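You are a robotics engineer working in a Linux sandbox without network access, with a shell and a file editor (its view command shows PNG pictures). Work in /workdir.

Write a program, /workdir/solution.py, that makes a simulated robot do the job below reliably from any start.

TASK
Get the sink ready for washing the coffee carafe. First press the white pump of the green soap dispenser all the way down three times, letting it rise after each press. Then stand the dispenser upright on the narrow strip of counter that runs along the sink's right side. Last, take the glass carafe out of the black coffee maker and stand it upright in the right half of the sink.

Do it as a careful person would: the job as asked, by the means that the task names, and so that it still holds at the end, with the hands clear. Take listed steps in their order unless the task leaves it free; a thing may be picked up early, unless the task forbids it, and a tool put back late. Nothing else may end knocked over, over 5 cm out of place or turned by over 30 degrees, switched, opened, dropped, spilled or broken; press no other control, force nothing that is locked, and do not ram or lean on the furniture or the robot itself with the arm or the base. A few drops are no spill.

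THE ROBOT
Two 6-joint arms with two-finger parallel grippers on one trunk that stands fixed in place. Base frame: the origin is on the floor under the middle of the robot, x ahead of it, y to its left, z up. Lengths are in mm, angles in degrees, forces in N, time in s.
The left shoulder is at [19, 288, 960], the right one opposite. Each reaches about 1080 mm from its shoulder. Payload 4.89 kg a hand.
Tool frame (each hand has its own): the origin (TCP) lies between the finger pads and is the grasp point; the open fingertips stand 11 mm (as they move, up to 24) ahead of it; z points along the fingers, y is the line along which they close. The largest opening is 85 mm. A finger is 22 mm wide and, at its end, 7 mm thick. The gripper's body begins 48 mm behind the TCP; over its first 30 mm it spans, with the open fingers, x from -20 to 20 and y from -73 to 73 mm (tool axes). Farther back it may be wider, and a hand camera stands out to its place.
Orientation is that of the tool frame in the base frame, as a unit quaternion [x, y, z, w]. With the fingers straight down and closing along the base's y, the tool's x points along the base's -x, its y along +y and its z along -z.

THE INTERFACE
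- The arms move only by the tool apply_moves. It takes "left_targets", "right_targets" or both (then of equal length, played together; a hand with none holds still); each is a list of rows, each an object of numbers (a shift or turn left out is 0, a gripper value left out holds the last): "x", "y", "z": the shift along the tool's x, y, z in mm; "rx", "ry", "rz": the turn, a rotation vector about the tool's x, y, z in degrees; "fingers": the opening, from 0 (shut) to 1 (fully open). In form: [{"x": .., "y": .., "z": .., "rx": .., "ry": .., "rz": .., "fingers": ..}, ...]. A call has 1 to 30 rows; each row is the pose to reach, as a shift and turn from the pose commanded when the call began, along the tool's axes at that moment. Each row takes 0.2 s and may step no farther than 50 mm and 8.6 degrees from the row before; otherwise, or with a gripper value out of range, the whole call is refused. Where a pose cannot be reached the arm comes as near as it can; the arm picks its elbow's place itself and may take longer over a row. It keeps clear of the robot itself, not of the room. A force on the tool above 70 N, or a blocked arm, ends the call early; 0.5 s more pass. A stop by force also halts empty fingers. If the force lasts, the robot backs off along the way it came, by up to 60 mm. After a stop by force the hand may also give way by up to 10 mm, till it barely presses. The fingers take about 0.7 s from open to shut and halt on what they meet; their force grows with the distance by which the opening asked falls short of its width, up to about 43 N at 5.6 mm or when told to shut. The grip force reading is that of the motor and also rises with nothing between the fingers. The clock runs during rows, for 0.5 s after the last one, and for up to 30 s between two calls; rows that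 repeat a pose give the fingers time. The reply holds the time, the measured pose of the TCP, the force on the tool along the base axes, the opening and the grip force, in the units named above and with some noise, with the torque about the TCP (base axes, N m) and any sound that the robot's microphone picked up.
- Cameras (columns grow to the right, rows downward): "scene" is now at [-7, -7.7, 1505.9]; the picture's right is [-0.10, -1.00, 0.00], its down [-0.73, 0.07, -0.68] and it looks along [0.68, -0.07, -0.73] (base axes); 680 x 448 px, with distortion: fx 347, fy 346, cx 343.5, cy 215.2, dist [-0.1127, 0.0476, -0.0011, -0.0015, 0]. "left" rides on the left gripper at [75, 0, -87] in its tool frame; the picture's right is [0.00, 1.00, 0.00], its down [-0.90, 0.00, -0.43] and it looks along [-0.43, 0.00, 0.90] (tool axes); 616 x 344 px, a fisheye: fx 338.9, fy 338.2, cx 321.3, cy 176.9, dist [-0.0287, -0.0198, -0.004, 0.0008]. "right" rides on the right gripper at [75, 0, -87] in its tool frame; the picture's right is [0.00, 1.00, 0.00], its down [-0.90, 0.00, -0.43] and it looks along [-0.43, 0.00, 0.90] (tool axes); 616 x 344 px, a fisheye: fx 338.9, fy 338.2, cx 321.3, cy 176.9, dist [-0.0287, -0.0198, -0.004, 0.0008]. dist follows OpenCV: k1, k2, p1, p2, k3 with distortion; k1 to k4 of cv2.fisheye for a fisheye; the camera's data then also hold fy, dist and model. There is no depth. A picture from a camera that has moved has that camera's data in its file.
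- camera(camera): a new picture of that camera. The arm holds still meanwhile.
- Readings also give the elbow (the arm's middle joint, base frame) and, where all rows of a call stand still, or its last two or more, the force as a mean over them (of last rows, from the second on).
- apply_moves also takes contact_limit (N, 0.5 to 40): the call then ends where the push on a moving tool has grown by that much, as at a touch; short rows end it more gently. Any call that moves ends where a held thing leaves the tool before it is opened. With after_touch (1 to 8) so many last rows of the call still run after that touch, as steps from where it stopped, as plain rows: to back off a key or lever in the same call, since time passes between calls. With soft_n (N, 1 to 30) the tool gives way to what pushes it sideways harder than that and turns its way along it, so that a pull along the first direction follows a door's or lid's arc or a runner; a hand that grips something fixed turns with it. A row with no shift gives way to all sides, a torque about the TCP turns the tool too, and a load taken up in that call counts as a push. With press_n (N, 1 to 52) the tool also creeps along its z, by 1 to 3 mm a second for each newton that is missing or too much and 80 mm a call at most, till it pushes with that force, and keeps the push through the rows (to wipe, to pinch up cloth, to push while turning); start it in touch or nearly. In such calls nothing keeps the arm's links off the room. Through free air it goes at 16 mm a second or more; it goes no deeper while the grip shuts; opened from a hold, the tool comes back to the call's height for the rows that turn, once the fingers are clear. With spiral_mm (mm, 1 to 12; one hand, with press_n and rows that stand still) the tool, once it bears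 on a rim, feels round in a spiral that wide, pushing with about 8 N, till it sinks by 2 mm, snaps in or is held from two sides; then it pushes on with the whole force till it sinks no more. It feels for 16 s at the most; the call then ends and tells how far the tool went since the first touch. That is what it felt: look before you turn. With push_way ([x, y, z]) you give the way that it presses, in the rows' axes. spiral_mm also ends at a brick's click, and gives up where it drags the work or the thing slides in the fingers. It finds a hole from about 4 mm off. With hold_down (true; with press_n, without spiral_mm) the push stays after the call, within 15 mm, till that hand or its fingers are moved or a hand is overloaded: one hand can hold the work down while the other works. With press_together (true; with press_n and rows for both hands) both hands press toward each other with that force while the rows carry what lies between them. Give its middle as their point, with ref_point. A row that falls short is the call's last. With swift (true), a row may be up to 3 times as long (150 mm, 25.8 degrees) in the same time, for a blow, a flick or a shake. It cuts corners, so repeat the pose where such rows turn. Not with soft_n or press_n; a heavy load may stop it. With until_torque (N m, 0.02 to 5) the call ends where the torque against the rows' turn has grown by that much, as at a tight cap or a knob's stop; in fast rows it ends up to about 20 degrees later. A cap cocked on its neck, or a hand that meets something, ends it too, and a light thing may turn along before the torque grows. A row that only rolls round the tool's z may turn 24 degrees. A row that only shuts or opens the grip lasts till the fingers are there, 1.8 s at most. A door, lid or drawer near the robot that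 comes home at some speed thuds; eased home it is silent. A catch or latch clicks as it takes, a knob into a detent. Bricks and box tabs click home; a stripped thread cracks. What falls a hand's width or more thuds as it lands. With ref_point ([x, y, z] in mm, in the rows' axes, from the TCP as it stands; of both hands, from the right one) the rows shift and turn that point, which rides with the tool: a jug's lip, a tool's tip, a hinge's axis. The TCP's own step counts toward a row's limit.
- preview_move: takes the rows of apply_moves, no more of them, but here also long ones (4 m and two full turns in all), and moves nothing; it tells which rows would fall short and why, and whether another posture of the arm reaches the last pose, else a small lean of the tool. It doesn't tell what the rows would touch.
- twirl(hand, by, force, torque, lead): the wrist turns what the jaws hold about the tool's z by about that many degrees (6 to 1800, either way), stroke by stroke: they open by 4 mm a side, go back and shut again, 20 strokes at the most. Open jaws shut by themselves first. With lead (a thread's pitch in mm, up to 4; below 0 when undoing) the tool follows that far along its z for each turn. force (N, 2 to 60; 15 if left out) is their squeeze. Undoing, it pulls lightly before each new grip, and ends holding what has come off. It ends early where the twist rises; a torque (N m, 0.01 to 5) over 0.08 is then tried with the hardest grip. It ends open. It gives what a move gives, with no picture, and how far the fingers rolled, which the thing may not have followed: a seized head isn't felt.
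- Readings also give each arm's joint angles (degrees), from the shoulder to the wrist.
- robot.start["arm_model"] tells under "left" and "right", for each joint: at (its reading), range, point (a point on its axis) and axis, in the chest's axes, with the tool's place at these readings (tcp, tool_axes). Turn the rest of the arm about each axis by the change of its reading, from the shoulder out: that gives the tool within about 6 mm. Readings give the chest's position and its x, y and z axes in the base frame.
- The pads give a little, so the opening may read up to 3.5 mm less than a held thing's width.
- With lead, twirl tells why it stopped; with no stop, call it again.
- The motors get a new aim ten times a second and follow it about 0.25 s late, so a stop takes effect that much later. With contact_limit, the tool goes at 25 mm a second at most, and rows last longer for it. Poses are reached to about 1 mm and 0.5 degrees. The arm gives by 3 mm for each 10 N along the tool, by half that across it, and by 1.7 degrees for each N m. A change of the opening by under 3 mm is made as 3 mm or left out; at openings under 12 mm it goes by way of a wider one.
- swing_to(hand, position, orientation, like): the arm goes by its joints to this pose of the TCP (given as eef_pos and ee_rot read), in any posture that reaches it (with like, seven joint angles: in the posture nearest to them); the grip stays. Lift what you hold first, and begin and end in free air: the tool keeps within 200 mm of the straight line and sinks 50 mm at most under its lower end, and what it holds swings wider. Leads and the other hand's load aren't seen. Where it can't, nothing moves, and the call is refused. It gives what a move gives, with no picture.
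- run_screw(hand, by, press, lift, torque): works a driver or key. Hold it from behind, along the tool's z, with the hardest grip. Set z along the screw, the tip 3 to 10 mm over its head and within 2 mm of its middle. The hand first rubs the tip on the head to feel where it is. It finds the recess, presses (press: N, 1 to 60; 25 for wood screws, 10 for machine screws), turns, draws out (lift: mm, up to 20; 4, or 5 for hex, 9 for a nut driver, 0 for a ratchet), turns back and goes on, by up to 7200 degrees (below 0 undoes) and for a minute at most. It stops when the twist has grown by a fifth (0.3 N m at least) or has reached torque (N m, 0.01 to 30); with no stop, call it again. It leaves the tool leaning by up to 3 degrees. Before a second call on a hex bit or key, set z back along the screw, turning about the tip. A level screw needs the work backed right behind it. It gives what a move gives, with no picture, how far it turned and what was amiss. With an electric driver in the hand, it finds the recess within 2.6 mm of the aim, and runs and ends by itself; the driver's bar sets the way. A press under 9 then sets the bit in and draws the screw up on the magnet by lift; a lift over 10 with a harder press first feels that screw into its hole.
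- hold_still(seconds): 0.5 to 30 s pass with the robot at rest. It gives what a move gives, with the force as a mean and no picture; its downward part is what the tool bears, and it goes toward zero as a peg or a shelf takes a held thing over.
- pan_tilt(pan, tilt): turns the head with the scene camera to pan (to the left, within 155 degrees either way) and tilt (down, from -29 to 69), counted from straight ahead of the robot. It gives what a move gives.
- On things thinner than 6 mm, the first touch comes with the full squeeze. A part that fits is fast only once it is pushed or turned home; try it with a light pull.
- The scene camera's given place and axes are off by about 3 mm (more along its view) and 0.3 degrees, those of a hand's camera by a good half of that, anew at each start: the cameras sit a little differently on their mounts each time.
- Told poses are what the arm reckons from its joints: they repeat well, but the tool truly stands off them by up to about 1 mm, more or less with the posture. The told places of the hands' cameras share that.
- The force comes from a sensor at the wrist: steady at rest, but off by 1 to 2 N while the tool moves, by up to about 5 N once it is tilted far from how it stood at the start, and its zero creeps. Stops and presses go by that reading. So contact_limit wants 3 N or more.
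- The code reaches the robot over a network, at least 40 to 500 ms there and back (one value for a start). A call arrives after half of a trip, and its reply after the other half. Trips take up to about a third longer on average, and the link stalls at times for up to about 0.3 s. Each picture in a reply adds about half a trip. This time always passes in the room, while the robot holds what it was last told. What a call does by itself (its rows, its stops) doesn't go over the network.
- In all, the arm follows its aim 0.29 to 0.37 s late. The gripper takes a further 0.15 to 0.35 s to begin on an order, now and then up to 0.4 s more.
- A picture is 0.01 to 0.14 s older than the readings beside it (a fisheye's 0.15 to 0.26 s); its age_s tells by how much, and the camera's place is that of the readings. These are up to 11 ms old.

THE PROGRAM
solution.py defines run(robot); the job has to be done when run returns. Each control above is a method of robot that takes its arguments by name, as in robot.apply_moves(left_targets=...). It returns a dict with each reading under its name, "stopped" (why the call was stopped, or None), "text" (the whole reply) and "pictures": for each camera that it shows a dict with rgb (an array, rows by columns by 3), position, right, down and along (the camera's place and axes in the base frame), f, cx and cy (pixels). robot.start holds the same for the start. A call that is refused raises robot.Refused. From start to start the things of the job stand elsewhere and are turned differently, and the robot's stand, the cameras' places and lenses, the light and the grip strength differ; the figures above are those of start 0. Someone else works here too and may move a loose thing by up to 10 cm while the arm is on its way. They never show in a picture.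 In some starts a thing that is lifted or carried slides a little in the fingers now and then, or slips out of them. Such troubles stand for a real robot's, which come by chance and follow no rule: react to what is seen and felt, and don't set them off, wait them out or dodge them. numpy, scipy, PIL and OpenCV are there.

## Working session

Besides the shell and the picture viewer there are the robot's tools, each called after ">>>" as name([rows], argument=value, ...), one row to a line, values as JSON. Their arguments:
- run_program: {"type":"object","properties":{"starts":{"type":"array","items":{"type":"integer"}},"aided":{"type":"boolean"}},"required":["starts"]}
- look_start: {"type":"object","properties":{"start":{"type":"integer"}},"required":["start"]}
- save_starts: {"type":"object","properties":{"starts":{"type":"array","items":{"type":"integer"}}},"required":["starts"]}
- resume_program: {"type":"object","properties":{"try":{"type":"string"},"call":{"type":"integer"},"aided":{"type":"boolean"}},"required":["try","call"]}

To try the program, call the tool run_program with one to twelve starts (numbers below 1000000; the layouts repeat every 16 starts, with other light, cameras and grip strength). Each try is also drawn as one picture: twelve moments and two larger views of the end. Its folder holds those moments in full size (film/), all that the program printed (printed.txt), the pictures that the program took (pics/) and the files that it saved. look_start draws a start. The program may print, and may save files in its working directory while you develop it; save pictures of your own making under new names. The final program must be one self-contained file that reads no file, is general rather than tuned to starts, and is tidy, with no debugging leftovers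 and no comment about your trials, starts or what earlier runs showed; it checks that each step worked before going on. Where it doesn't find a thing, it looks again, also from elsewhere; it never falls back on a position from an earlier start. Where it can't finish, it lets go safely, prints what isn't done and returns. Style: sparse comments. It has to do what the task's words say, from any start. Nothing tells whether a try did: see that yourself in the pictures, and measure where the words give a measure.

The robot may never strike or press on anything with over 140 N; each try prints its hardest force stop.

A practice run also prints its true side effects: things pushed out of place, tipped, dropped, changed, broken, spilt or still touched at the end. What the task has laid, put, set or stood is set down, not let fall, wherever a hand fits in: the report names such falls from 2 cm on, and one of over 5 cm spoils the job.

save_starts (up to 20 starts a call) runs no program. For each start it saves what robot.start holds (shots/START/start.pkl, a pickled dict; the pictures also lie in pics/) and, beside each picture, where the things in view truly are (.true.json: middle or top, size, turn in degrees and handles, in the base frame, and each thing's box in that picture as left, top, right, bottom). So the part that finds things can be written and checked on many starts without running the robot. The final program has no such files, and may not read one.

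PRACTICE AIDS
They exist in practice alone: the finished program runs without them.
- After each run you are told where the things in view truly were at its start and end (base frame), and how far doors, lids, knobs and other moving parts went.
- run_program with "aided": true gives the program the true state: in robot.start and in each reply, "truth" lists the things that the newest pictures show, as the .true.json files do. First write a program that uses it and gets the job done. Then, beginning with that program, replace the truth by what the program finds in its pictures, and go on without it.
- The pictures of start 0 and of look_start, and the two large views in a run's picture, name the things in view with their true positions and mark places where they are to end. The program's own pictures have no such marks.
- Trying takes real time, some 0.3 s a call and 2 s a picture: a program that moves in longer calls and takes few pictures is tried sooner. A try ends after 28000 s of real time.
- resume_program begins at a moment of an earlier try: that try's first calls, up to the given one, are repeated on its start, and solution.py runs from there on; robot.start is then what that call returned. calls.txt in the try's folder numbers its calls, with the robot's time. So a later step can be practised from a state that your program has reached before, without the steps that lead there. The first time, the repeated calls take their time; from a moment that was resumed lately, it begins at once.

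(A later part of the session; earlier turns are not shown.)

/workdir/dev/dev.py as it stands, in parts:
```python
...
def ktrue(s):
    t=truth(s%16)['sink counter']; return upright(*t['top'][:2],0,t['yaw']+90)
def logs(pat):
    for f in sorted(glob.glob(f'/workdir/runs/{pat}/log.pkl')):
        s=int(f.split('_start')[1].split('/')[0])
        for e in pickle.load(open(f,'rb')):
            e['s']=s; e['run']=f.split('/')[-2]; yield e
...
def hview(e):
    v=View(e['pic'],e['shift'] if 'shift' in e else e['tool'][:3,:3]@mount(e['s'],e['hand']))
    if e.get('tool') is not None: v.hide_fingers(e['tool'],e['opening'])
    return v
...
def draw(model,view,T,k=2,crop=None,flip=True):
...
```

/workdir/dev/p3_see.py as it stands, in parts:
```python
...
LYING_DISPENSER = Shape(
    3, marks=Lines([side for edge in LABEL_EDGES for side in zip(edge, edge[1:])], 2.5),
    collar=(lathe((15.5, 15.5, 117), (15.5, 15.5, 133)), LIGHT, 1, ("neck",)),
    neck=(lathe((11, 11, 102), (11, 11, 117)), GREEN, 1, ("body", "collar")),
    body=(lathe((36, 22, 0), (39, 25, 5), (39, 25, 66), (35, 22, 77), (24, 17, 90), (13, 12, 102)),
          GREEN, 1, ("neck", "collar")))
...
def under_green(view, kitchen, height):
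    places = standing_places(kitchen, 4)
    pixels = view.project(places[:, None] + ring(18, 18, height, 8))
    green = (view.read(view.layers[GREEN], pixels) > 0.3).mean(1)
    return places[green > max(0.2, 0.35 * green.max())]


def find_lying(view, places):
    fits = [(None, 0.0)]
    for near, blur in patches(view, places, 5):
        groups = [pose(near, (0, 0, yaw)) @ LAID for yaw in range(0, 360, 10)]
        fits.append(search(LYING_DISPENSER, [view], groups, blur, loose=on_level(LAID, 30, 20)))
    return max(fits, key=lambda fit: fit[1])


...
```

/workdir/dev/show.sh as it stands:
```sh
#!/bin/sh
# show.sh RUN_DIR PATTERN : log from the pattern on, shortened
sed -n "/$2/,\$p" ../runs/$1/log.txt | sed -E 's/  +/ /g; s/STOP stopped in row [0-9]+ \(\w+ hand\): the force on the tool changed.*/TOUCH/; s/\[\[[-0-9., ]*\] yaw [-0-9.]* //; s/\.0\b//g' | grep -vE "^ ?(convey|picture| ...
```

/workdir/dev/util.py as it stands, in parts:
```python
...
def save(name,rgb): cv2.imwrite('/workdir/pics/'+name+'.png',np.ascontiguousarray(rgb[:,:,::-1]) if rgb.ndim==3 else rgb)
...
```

```bash
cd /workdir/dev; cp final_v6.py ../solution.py
for s in 0 5; do echo == $s; ./show.sh 041_start$s "inject" | grep -E "locate|plan|take|find q|again|deliver|glimpse|STOP|TOUCH" | cut -c1-135 | head -42; done
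```

```text
== 0
 #49 t 99.8 l n8 cl - at [880.5 90.8 963.7] F [ 0.2 -0.1 0.4] o 0 tilt 89 [759, 815]] STOP stopped in row 7 (left hand): the held thing
 deliver [100. -2.7 912.1] yaw -70 (0.2s)
 find q 0.33 (1.4s)
 find q 0.32 (2.2s)
 glimpse dispenser False [ 771.4 -118.8 912.1] -115 K [100.2 -2.7 912.1] yaw -70 tilt 90 [757, 812]] (2.2s)
 find q 0.31 (1.9s)
 find q 0.36 (2.1s)
 glimpse dispenser False [ 771.4 -118.8 912.1] -115 K [100.1 -2.6 912.1] yaw -70 tilt 90 [757, 812]] (2.1s)
 find q 0.56 (1.6s)
 find q 0.39 (2.6s)
 find q 0.38 (2.2s)
 glimpse dispenser False [897.3 84.9 784. ] -115 K [ 45.1 230.4 784. ] yaw -69.7 tilt 90 [757, 812]] (2.2s)
 find q 0.53 (2.0s)
 find q 0.36 (2.2s)
 glimpse dispenser False [897.3 84.9 784. ] -115 K [ 45.1 230.4 784. ] yaw -69.7 tilt 90 [757, 812]] (2.2s)
 find q 0.50 (1.8s)
 find q 0.35 (2.0s)
 glimpse dispenser False [897.3 84.9 784. ] -115 K [ 45.1 230.4 784. ] yaw -69.7 tilt 90 [757, 812]] (2.0s)
 find q 0.43 (1.9s)
 find q 0.34 (2.0s)
 glimpse dispenser False [897.3 84.9 784. ] -115 K [ 45.1 230.4 784. ] yaw -69.7 tilt 90 [757, 812]] (2.0s)
 find q 0.00 (0.1s)
 find q 0.32 (1.9s)
 glimpse dispenser False [897.3 84.9 784. ] -115 K [ 45.1 230.4 784. ] yaw -69.7 tilt 90 [757, 812]] (1.9s)
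== 5
 deliver [ 99.7 -3. 911.1] yaw 140.1 (0.2s)
 find q 0.00 (0.1s)
 find q 0.25 (1.5s)
 glimpse dispenser False [729.7 410. 911.1] 140 K [ 99.6 -3.9 911.1] yaw 140.1 tilt 96 [748, 816]] (1.5s)
 find q 0.61 (1.8s)
 find q 0.56 (1.7s)
 locate dispenser None [694.1 716.9 784. ] -171 K [ 63. 302.9 784. ] yaw -170.6 tilt 96 [748, 816]] (6.0s)
 plan lean 65 at [ 0. 0. 50.] goal [ 80. -3. 910.] yaw -0 merit 13 24 way gap 33 slack 16 (0.8s)
 again q 0.25 shift [-1.7 2.7 0. ]
 take dispenser False [692.4 719.6 784. ] -171 K [ 61.3 305.6 784. ] yaw -170.9 tilt 96 [748, 816]] (0.8s)
 find q 0.60 (1.6s)
 find q 0.50 (1.6s)
 find q 0.69 (2.0s)
 glimpse dispenser True [704.6 730.8 784. ] -168 K [ 73.4 316.9 784. ] yaw -167.5 tilt 96 [748, 816]] (2.0s)
 find q 0.38 (2.1s)
 find q 0.69 (2.8s)
 glimpse dispenser True [703.9 728.8 784. ] -168 K [ 72.7 314.9 784. ] yaw -167.7 tilt 96 [748, 816]] (2.8s)
 find q 0.54 (1.8s)
 find q 0.59 (2.6s)
 glimpse dispenser False [703.9 728.8 784. ] -168 K [ 72.7 314.9 784. ] yaw -167.7 tilt 96 [748, 816]] (2.6s)
 find q 0.42 (2.1s)
 find q 0.63 (2.6s)
 glimpse dispenser False [703.9 728.8 784. ] -168 K [ 72.7 314.9 784. ] yaw -167.7 tilt 96 [748, 816]] (2.6s)
 find q 0.58 (1.9s)
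 locate dispenser None [690.1 714.8 784. ] -173 K [ 59. 300.8 784. ] yaw -172.4 tilt 96 [748, 816]] (22.2s)
 plan lean 65 at [ 0. 0. 50.] goal [ 80. -3. 910.] yaw -0 merit 13 24 way gap 35 slack 16 (0.9s)
 again q 0.28 shift [2.3 4.4 0. ]
 take dispenser False [692.5 719.3 784. ] -171 K [ 61.3 305.3 784. ] yaw -170.9 tilt 96 [748, 816]] (0.9s)
 find q 0.65 (2.2s)
 find q 0.51 (2.2s)
 find q 0.74 (2.6s)
 glimpse dispenser True [697.2 735.6 784. ] 176 K [ 66. 321.7 784. ] yaw 176.2 tilt 96 [748, 816]] (2.6s)
 find q 0.49 (2.2s)
 find q 0.71 (2.3s)
 glimpse dispenser True [702.9 727.4 784. ] -169 K [ 71.7 313.5 784. ] yaw -168.5 tilt 96 [748, 816]] (2.3s)
 find q 0.57 (2.0s)
 locate dispenser None [695.4 716. 784. ] -168 K [ 64.3 302.1 784. ] yaw -168.1 tilt 96 [748, 816]] (14.7s)
 plan lean 65 at [ 0. 0. 50.] goal [100. -3. 910.] yaw -0 merit 13 9 way gap 35 slack 11 (1.0s)
 again q 0.33 shift [-2.2 0.9 0. ]
 take dispenser False [693.2 716.9 784. ] -172 K [ 62.1 302.9 784. ] yaw -171.9 tilt 96 [748, 816]] (1.0s)
 find q 0.49 (2.2s)
 find q 0.59 (2.4s)
```

```bash
cd /workdir/dev; cat > t31.py <<'E'
from dev import *
from PIL import Image
ims=[]
for run,pick in (('041_start0',range(11,17)),('041_start5',range(11,17))):
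    es=list(logs(run))
    for i in pick:
        e=es[i]; v=hview(e); K=ktrue(e['s'])
        T,q=find_lying(v,under_green(v,K,35))
        im=draw(LYING_DISPENSER,v,T,1) if T is not None else v.picture['rgb'].copy()
        im=cv2.resize(im,None,fx=0.66,fy=0.66,interpolation=cv2.INTER_AREA)
        cv2.putText(im,'%s #%d %s q%.2f'%(run[4:],i,e['tag'],q),(4,14),0,0.45,(255,255,0)); ims.append(im)
Image.fromarray(sheet(ims,3)).save('o.png')
E
python t31.py
```

```text
(no output)
```

View /workdir/dev/o.png

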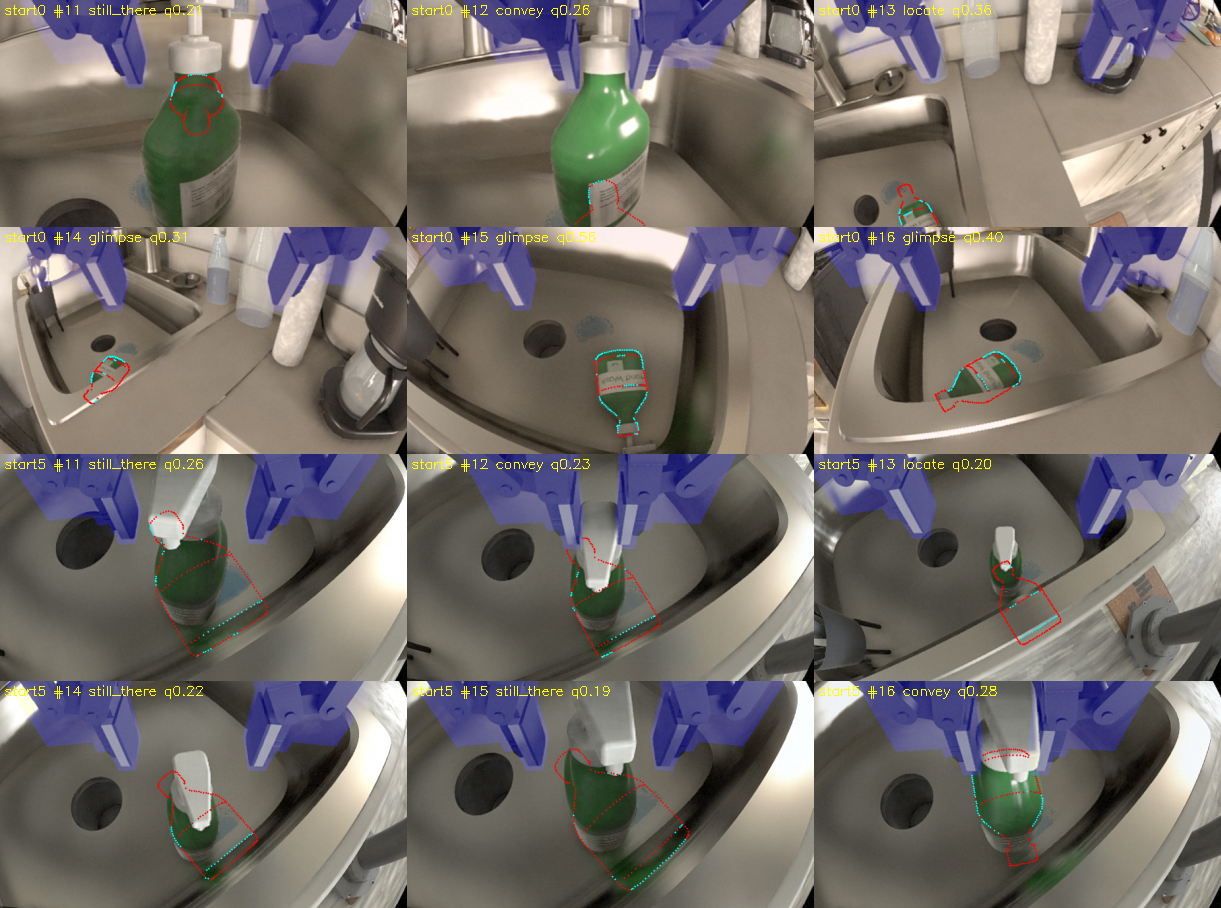

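```bash
cd /workdir/dev; ls; cmp final_v6.py ../solution.py && echo same_as_v6; wc -l final_v6.py p1_geom.py p2_plan.py p3_see.py p4_job.py
```

```text
base.py
brief.py
build.sh
cal.py
cover.py
dbg.py
dev.py
ex1.py
ex2.py
final_a.png
final_b.png
final_v5.py
final_v6.py
inject.sh
lay.py
lay2.py
lay3.py
lie1.py
lie2.py
lie3.py
move0.py
moved.py
o.png
p1_geom.py
p1_geom.v6
p2_plan.py
p2_plan.v5
p2_plan.v6
p3_see.py
p3_see.v3
p3_see.v5
p3_see.v6
p4_aided.py
p4_job.py
p4_job.v1
p4_job.v2
p4_job.v3
p4_job.v4
p4_job.v5
p4_job.v6
p5_debug.py
p6_inject.py
plantest.py
probe1.py
probe2.py
probe3.py
probe4.py
probe5.py
probe6.py
probe7.py
s214.png
s502.png
sheet.py
show.sh
slides.py
t1.py
t10.py
t11.py
t12.py
t13.py
t14.py
t15.py
t16.py
t17.py
t18.py
t19.py
t2.py
t20.py
t21.py
t22.py
t23.py
t24.py
t25.py
t26.py
t27.py
t28.py
t29.py
t3.py
t30.py
t31.py
t4.py
t5.py
t6.py
t7.py
t8.py
t9.py
tipcheck.py
util.py
same_as_v6
  1258 final_v6.py
    97 p1_geom.py
   285 p2_plan.py
   378 p3_see.py
   625 p4_job.py
  2643 total
```

```bash
cd /workdir/dev; cat show.sh; cat inject.sh; cat build.sh; ls /workdir; ls /workdir/* -d | head; ls /workdir/runs 2>/dev/null | tail -30
```

```text
#!/bin/sh
# show.sh RUN_DIR PATTERN : log from the pattern on, shortened
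sed -n "/$2/,\$p" ../runs/$1/log.txt | sed -E 's/  +/ /g; s/STOP stopped in row [0-9]+ \(\w+ hand\): the force on the tool changed.*/TOUCH/; s/\[\[[-0-9., ]*\] yaw [-0-9.]* //; s/\.0\b//g' | grep -vE "^ ?(convey|picture|route|touch_down|\['stopped)" | cut -c1-170
#!/bin/sh
./build.sh p5_debug.py; echo "SCENARIOS = $1" >> ../solution.py; cat p6_inject.py >> ../solution.py
#!/bin/sh
cd /workdir/dev
cat p1_geom.py p2_plan.py p3_see.py p4_job.py $1 > ../solution.py
python -c "exec(open('../solution.py').read())"
dev
pics
runs
shots
solution.py
start0
tab.py
/workdir/dev
/workdir/pics
/workdir/runs
/workdir/shots
/workdir/solution.py
/workdir/start0
/workdir/tab.py
036_start222
036_start223
037_start224
037_start225
037_start226
037_start227
037_start228
037_start229
037_start230
037_start231
038_start500
038_start501
038_start502
038_start503
038_start504
038_start505
038_start506
038_start507
038_start508
038_start509
038_start510
038_start511
039_start502
040_start502
041_start0
041_start1
041_start11
041_start14
041_start2
041_start5
```

```bash
cd /workdir/dev; cat p1_geom.py p2_plan.py
```

```text
"""Pump the soap three times, stand the dispenser beside the sink, stand the carafe in the sink.

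Lengths are in mm and angles in degrees. A pose is a 4x4 matrix in the base frame.
"""
import contextlib
import itertools

import cv2
import numpy as np
from scipy.spatial.transform import Rotation

UP = np.array([0.0, 0.0, 1.0])


# ---------------------------------------------------------------- poses

def pose(at=(0, 0, 0), turn=(0, 0, 0)):
    """Poses from places and rotation vectors."""
    at, turn = np.broadcast_arrays(np.asarray(at, float), np.asarray(turn, float))
    T = np.zeros(at.shape[:-1] + (4, 4))
    axes = Rotation.from_rotvec(np.radians(turn).reshape(-1, 3)).as_matrix()
    T[..., :3, :3] = axes.reshape(at.shape[:-1] + (3, 3))
    T[..., :3, 3] = at
    T[..., 3, 3] = 1
    return T


def vec(x, y, z):
    return np.stack(np.broadcast_arrays(x, y, z), -1).astype(float)


def upright(x, y, z, yaw=0.0):
    return pose(vec(x, y, z), vec(0, 0, yaw))


def leaning(azimuth, lean, roll=0.0):
    """Fingers leaning from straight down toward the azimuth; at roll 0 the camera trails."""
    return (pose(turn=vec(0, 0, azimuth)) @ pose(turn=vec(0, 180 - np.asarray(lean), 0))
            @ pose(turn=vec(0, 0, roll)))


def place(T):
    return T[..., :3, 3]


def yaw_of(T):
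    return np.degrees(np.arctan2(T[..., 1, 0], T[..., 0, 0]))


def turn_of(T):
    turn = Rotation.from_matrix(T[..., :3, :3].reshape(-1, 3, 3)).as_rotvec(degrees=True)
    return turn.reshape(T.shape[:-2] + (3,))


def inverse(T):
    return np.linalg.inv(T)


def carry(T, points):
    return np.asarray(points, float) @ np.swapaxes(T[..., :3, :3], -1, -2) + T[..., None, :3, 3]


def raised(T, height):
    return pose(vec(0, 0, height)) @ T


def backed(T, distance):
    return T @ pose(vec(0, 0, -np.asarray(distance)))


def between(A, B, fractions):
    D = inverse(A) @ B
    f = np.asarray(fractions, float)[:, None]
    return A[..., None, :, :] @ pose(place(D)[..., None, :] * f, turn_of(D)[..., None, :] * f)


def norm(v):
    return np.sqrt(np.einsum("...i,...i", v, v))


def dot(a, b):
    return np.einsum("...i,...i", a, b)


def apart(A, B):
    D = inverse(A) @ B
    return norm(place(D)), norm(turn_of(D))


def grid(*ranges):
    return np.array(list(itertools.product(*ranges)), float).T


def ring(rx, ry, z, n=24):
    a = np.linspace(0, 2 * np.pi, n, endpoint=False)
    return vec(rx * np.cos(a), ry * np.sin(a), z)


# ---------------------------------------------------------------- arm and room models

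SIDE = {"left": 1.0, "right": -1.0}
JOINT_RANGE = np.array([[-110, 100], [-60, 105], [6, 150], [-20, 215], [22, 158], [-170, 170]])
HAND_CAMERA = pose((75, 0, -87), (0, -25.4, 0))

# Kitchen frame: origin under the middle of the strip, x toward the wall, y to the left.
COUNTER, SINK_FLOOR, HOT_PLATE = 910.0, 760.0, 942.0
BASIN_MIDDLE, BASIN_HALF = np.array([58.0, 379.0]), np.array([193.0, 289.0])
KEEP_OUT = [
    ((350, -3000, 0), (900, 3000, 2500)),      # wall
    ((25, -3000, 1355), (400, -90, 2500)),     # wall cupboards
    ((20, 680, 1320), (400, 3000, 2500)),
    ((208, -148, 900), (400, -72, 1210)),      # things along the back
    ((250, -80, 900), (400, 160, 1170)),
    ((270, 360, 900), (400, 700, 1175)),
    ((-130, 545, 700), (20, 700, 1035)),       # cutlery holder and dishes
    ((-190, 690, 900), (400, 1200, 1050)),
    ((90, 690, 900), (400, 1200, 1280)),
]
SPOUT = [((300, 400, 1070), (172, 343, 1092), 22), ((168, 341, 1066), (168, 341, 1090), 22)]


def balls(points, radius):
    points = np.asarray(points, float).reshape(-1, 3)
    return np.column_stack([points, np.full(len(points), float(radius))])


def moved_balls(T, solid):
    return np.column_stack([carry(T, solid[:, :3]), solid[:, 3]])


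DISPENSER_BALLS = np.vstack([balls(grid((-16, 16), [0], (24, 50, 80)).T, 25),
                             balls([0, 0, 120], 17), balls(vec([0, 16, 30], 0, 156), 13)])
CARAFE_BALLS = np.vstack([balls(ring(33, 33, 18, 8), 18), balls(ring(34, 34, 42, 8), 24),
                          balls(ring(30, 30, 93, 7), 18), balls(vec(89, 0, [35, 65, 97]), 9)])


def fingertip(opening):
    return 24.0 - 13.0 * (opening / 85.0) ** 2.2


def hand_balls(opening):
    y, tip = opening / 2, fingertip(opening)
    finger = np.array([[0, y + 1, tip - 11, 11], [0, y + 5, tip - 30, 12], [0, y + 12, tip - 50, 19],
                       [0, y / 2 + 33, -62, 19], [0, 52, -80, 19], [0, 17, -68, 22]])
    return np.vstack([finger, finger * [1, -1, 1, 1],
                      balls(vec(0, 0, np.arange(-120, -280, -30)), 41),
                      balls(vec(-40, 0, [-90, -108]), 20), balls([81, 0, -99], 26), balls([56, 0, -115], 12)])


def solve_arm(hand, T):
    """Joint angles for tool poses, how far each lies inside its range, and balls round the links."""
    mirror = np.array([1, SIDE[hand], 1])
    foot = np.array([60.0, 420.0, 960.0])
    x, z = T[..., :3, 0] * mirror, T[..., :3, 2] * mirror
    wrist = place(T) * mirror - 242 * z - foot
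    span = np.maximum(np.hypot(wrist[..., 0], wrist[..., 1]), 140)
    swing = np.arctan2(wrist[..., 1], wrist[..., 0]) + np.arcsin(134 / span)
    out, side = vec(np.cos(swing), np.sin(swing), 0), vec(-np.sin(swing), np.cos(swing), 0)
    link = np.cross(z, side)
    sine = norm(link) + 1e-9
    link = link / sine[..., None]
    knuckle = wrist - 100 * link
    r, h = dot(knuckle, out), knuckle[..., 2]
    cosine = (r * r + h * h - 425 ** 2 - 392 ** 2) / (2 * 425 * 392)
    bend = np.arccos(np.clip(cosine, -1, 1))
    lift = np.arctan2(r, h) - np.arctan2(392 * np.sin(bend), 425 + 392 * np.cos(bend))
    pitch = np.arctan2(-link[..., 2], dot(link, out))
    q = np.degrees(np.stack([-swing, lift, bend, lift + bend - pitch, np.arctan2(sine, -dot(z, side)),
                             np.arctan2(dot(np.cross(link, x), z), -dot(link, x))], -1))
    slack = np.minimum(q - JOINT_RANGE[:, 0], JOINT_RANGE[:, 1] - q).min(-1)
    slack = slack - 200 * np.maximum(cosine - 1, 0)
    elbow = 425 * (np.sin(lift)[..., None] * out + np.cos(lift)[..., None] * UP)
    forearm_end = knuckle + 127 * side
    limbs = [(knuckle - 20 * link, wrist - 35 * link, 3, 43), (knuckle + 40 * side, forearm_end + 20 * side, 4, 43),
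             (elbow - 7 * side, forearm_end, 8, 60), (elbow - 150 * side, elbow - 15 * side, 3, 64),
             (-138 * side, elbow - 138 * side, 6, 62)]
    centres = [a + (b - a) * f for a, b, n, _ in limbs for f in np.linspace(0, 1, n)]
    radii = np.array([radius for _, _, n, radius in limbs for _ in range(n)], float)
    return q, slack, (np.stack(centres, -2) + foot) * mirror, radii


def winding(hand, A, B):
    """How far the tool has to turn from A to B, given that the wrist can't roll past its stop."""
    rolls = [solve_arm(hand, T)[0][..., 5] for T in (A, B)]
    return np.maximum(apart(A, B)[1], np.abs(rolls[1] - rolls[0]))


def arm_balls(hand, T, opening):
    _, _, centres, radii = solve_arm(hand, T)
    return np.vstack([moved_balls(T, hand_balls(opening)), np.column_stack([centres, radii])])


def corner_gap(*gaps):
    outside = np.sqrt(sum(np.maximum(g, 0) ** 2 for g in gaps))
    return outside + np.minimum(np.maximum.reduce(gaps), 0)


def box_gap(P, low, high):
    return corner_gap(*(np.maximum(low[i] - P[..., i], P[..., i] - high[i]) for i in range(3)))


def rod_gap(P, a, b, radius):
    a, d = np.asarray(a, P.dtype), np.subtract(b, a).astype(P.dtype)
    f = np.clip((P - a) @ d / (d @ d), 0, 1)
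    return norm(P - a - f[..., None] * d) - radius


def basin_gap(P):
    """Level distance of kitchen points from the basin's walls, positive inside."""
    d = np.abs(P[..., :2] - BASIN_MIDDLE.astype(P.dtype)) - (BASIN_HALF - 55).astype(P.dtype)
    return 55 - corner_gap(d[..., 0], d[..., 1]) - 0.14 * np.clip(COUNTER - P[..., 2], 0, 150)


def kitchen_gap(P):
    x, y, z = P[..., 0], P[..., 1], P[..., 2]
    beside = np.minimum(corner_gap(-187 - x, -84 - y), 38 - x)
    gap = corner_gap(np.maximum(beside, basin_gap(P)), z - COUNTER - 3)
    gap = np.minimum(gap, z - SINK_FLOOR)
    for low, high in KEEP_OUT:
        gap = np.minimum(gap, box_gap(P, low, high))
    for rod in SPOUT:
        gap = np.minimum(gap, rod_gap(P, *rod))
    return gap


def machine_gap(P):
    """The coffee maker's frame lies under the hot plate's middle, x to its front."""
    x, y, z = P[..., 0], P[..., 1], P[..., 2]
    plan = corner_gap(np.maximum(x - 15, -80 - x), np.abs(y) - 13) - 62
    gap = corner_gap(plan, np.maximum(np.minimum(z - 32, 160 - z), z - 262))
    return np.minimum(gap, box_gap(P, (-142, -75, 0), (-62, 75, 250)))


class Room:
    """What an arm has to keep clear of."""

    def __init__(self):
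        self.kitchen = None
        self.machine = None
        self.things = {}

    def gap(self, P, ignore=()):
        P = P.astype(np.float32)
        gap = rod_gap(P, (-40, 0, 700), (-40, 0, 1540), 95)
        for frame, distance in ((self.kitchen, kitchen_gap), (self.machine, machine_gap)):
            if frame is not None:
                gap = np.minimum(gap, distance(carry(inverse(frame), P).astype(np.float32)))
        for name, solid in self.things.items():
            if name not in ignore:
                centres = solid[:, :3].astype(np.float32)
                squares = dot(P, P)[..., None] - 2 * P @ centres.T + dot(centres, centres)
                gap = np.minimum(gap, (np.sqrt(np.abs(squares)) - solid[:, 3].astype(np.float32)).min(-1))
        return gap

    def landing(self, T):
        """Where a thing would stand after falling from this pose."""
        P = place(T) - np.arange(0, place(T)[2], 2.0)[:, None] * UP
        return pose(P[(self.gap(P, self.things) < 0).argmax()], (0, 0, yaw_of(T)))

    def clearance(self, hand, T, opening, load=None, ignore=()):
        """For tool poses: the arm's least gap to the room, and the joints' slack."""
        _, slack, centres, radii = solve_arm(hand, T)
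        own = hand_balls(opening) if load is None else np.vstack([hand_balls(opening), load])
        gap = np.full(slack.shape, -100.0)
        live = slack > -25
        P = np.concatenate([carry(T[live], own[:, :3]), centres[live]], -2)
        gap[live] = (self.gap(P, (hand, *ignore)) - np.r_[own[:, 3], radii]).min(-1, initial=500)
        return gap, slack

    def merit(self, hand, poses, opening, load=None, ignore=(), enough=30):
        """Above zero where all of the poses can be taken; higher is roomier."""
        worst = np.inf
        for T in poses:
            gap, slack = self.clearance(hand, T, opening, load, ignore)
            worst = np.minimum(worst, np.minimum(np.minimum(gap, 1.5 * slack), enough))
        return worst

    def route(self, hand, start, goal, opening, load=None, ignore=()):
        """Tool poses from start to goal round the room's things, or None. A load that is upright
        at both ends stays so."""
        rng = np.random.default_rng(0)
        straight = between(start, goal, [0.25, 0.5, 0.75])
        ends = self.clearance(hand, np.array([start, goal]), opening, load, ignore)[0]
        least = np.minimum([ends[0] - 1, 0, 0, ends[1] - 1], 0)

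        def paths(offsets):
            vias = pose(turn=vec(0, 0, offsets[..., 3])) @ straight
            vias[..., :3, 3] = place(straight) + offsets[..., :3]
            first, last = (np.broadcast_to(T, (len(vias), 1, 4, 4)) for T in (start, goal))
            return np.concatenate([first, vias, last], 1)

        def rate(corners, samples):
            T = between(corners[:, :-1], corners[:, 1:], np.linspace(0, 1, samples + 1)[1:])
            gap, slack = self.clearance(hand, T, opening, load, ignore)
            roll = solve_arm(hand, np.concatenate([corners[:, :1], T.reshape(len(T), -1, 4, 4)], 1))[0][..., 5]
            wraps = np.abs(np.diff(roll, axis=1)).max(1) > 120
            distance, angle = apart(corners[:, :-1], corners[:, 1:])
            tight = np.maximum(45 - gap, 0) ** 2 / 4 + 60 * np.maximum(6 - gap, 0) + 3 * np.maximum(8 - slack, 0) ** 2
            leg = np.hypot(distance, 3 * angle)
            cost = (tight.mean(-1) * (leg + 30)).sum(1) / 60 + leg.sum(1) + 1e5 * wraps
            free = (gap.min(-1) > least).all(1) & (slack.min((1, 2)) > -4) & ~wraps
            return cost, free, free & (tight.max((1, 2)) < 25)

        turns = np.outer([0, 360, -360], [0.25, 0.5, 0.75])[..., None] * [0, 0, 0, 1]
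        cost, _, roomy = rate(paths(turns), 16)
        if roomy[0]:
            return [goal]
        best = turns[cost.argmin()]
        spread = np.array([70, 70, 70, 25.0])
        for _ in range(3):
            for scale in (1.5, 1.0, 0.7, 0.5, 0.35, 0.25, 0.15, 0.1):
                noise = rng.normal(size=(60, 3, 4)) * (rng.random((60, 3, 1)) < 0.6)
                noise += rng.normal(size=(60, 1, 4)) * (rng.random((60, 1, 4)) < 0.4)
                offsets = np.concatenate([best[None], best + noise * spread * scale])
                best = offsets[rate(paths(offsets), 8)[0].argmin()]
            if rate(paths(best[None]), 24)[1][0]:
                return list(paths(best[None])[0, 1:])
            spread = spread * [1.3, 1.3, 1.3, 2.5]
        return None


# ---------------------------------------------------------------- grips

PUMP_TOP, PUMP_TRAVEL = 165.0, 13.0
COLLAR_WIDTH, HANDLE_HEIGHT = 30.0, 72.0
HEAD_OUTLINE = np.array([(-10, 8), (-7.5, 11), (4, 11), (22, 7.5), (38, 5)])


def collar_grips():
    """Tool poses in the dispenser's frame, their lean, the fingertips' height and the gap to the pump."""
    choices = grid(range(0, 360, 10), range(0, 61, 5), (0, 180), (0, 5), (105, 111))
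    azimuth, lean, roll, back, height = choices[:, (choices[1] >= 40) | (choices[3] == 0)]
    tip = fingertip(COLLAR_WIDTH)
    behind = back + 11 * np.maximum(1 - lean / 30, 0)
    corner = vec(-behind * np.cos(np.radians(azimuth)), -behind * np.sin(np.radians(azimuth)), height)
    G = pose(corner) @ leaning(azimuth, lean) @ pose((-11, 0, -tip)) @ pose(turn=vec(0, 0, roll))
    x = np.linspace(-10, 38, 15)
    y = np.interp(x, *HEAD_OUTLINE.T)
    head = np.vstack([vec(x, s * y, z) for s in (1, -1) for z in (154, 160, 165)] + [[37, 0, 148]])
    P = np.abs(carry(inverse(G), head)) * [1, 1, 0] + carry(inverse(G), head) * UP
    side = COLLAR_WIDTH / 2 - P[..., 1]
    pads = corner_gap(P[..., 0] - 11, side, P[..., 2] - tip)
    links = corner_gap(P[..., 0] - 19, side, P[..., 2] - tip + 38)
    palm = corner_gap(P[..., 0] - 20, P[..., 2] + 46)
    fit = np.minimum(np.minimum(pads, links), palm).min(-1) - 0.2 * back
    return (column[fit > -1] for column in (G, lean, height, fit))


def clear_of_dispenser(G, opening):
    """Whether the gripper's body and camera keep off the dispenser."""
    hand = hand_balls(opening)
    hand = hand[hand[:, 2] < -60]
    distance = norm(carry(G, hand[:, :3])[:, :, None] - DISPENSER_BALLS[:, :3])
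    return (distance - hand[:, 3:] - DISPENSER_BALLS[:, 3]).min((1, 2)) > 3


def body_grips():
    """Tool poses in the dispenser's frame that span its body from the side, and their lean."""
    lean, roll = grid(range(45, 111, 5), (0, 180))
    G = pose((0, 0, 50)) @ leaning(-90, lean, roll)
    return (column[clear_of_dispenser(G, 78)] for column in (G, lean))


def neck_grips():
    """Tool poses in the dispenser's frame that pinch its collar from the side, and how askew they are."""
    azimuth, lean, roll = grid(range(-120, -59, 10), range(60, 131, 10), (0, 180))
    G = pose((0, 0, 124)) @ leaning(azimuth, lean, roll) @ pose((0, 0, -13))
    return (column[clear_of_dispenser(G, COLLAR_WIDTH)] for column in (G, np.hypot(azimuth + 90, lean - 90)))


def handle_grips():
    """Tool poses in the carafe's frame (x toward the handle) and their lean."""
    azimuth, lean, roll = grid((180,), range(25, 61, 5), (0, 180))
    return pose((89, 0, HANDLE_HEIGHT)) @ leaning(azimuth, lean, roll) @ pose((0, 0, -5)), lean


def pump_touches():
    """Tool poses, seen from the point that the shut fingers' lowest edge touches, and their lean."""
    azimuth, lean, roll = grid(range(0, 360, 15), range(0, 56, 5), (0, 180))
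    edge = np.where(lean > 0, 11.0, 0.0)
    return leaning(azimuth, lean) @ pose(vec(-edge, 0, -fingertip(0))) @ pose(turn=vec(0, 0, roll)), lean
```

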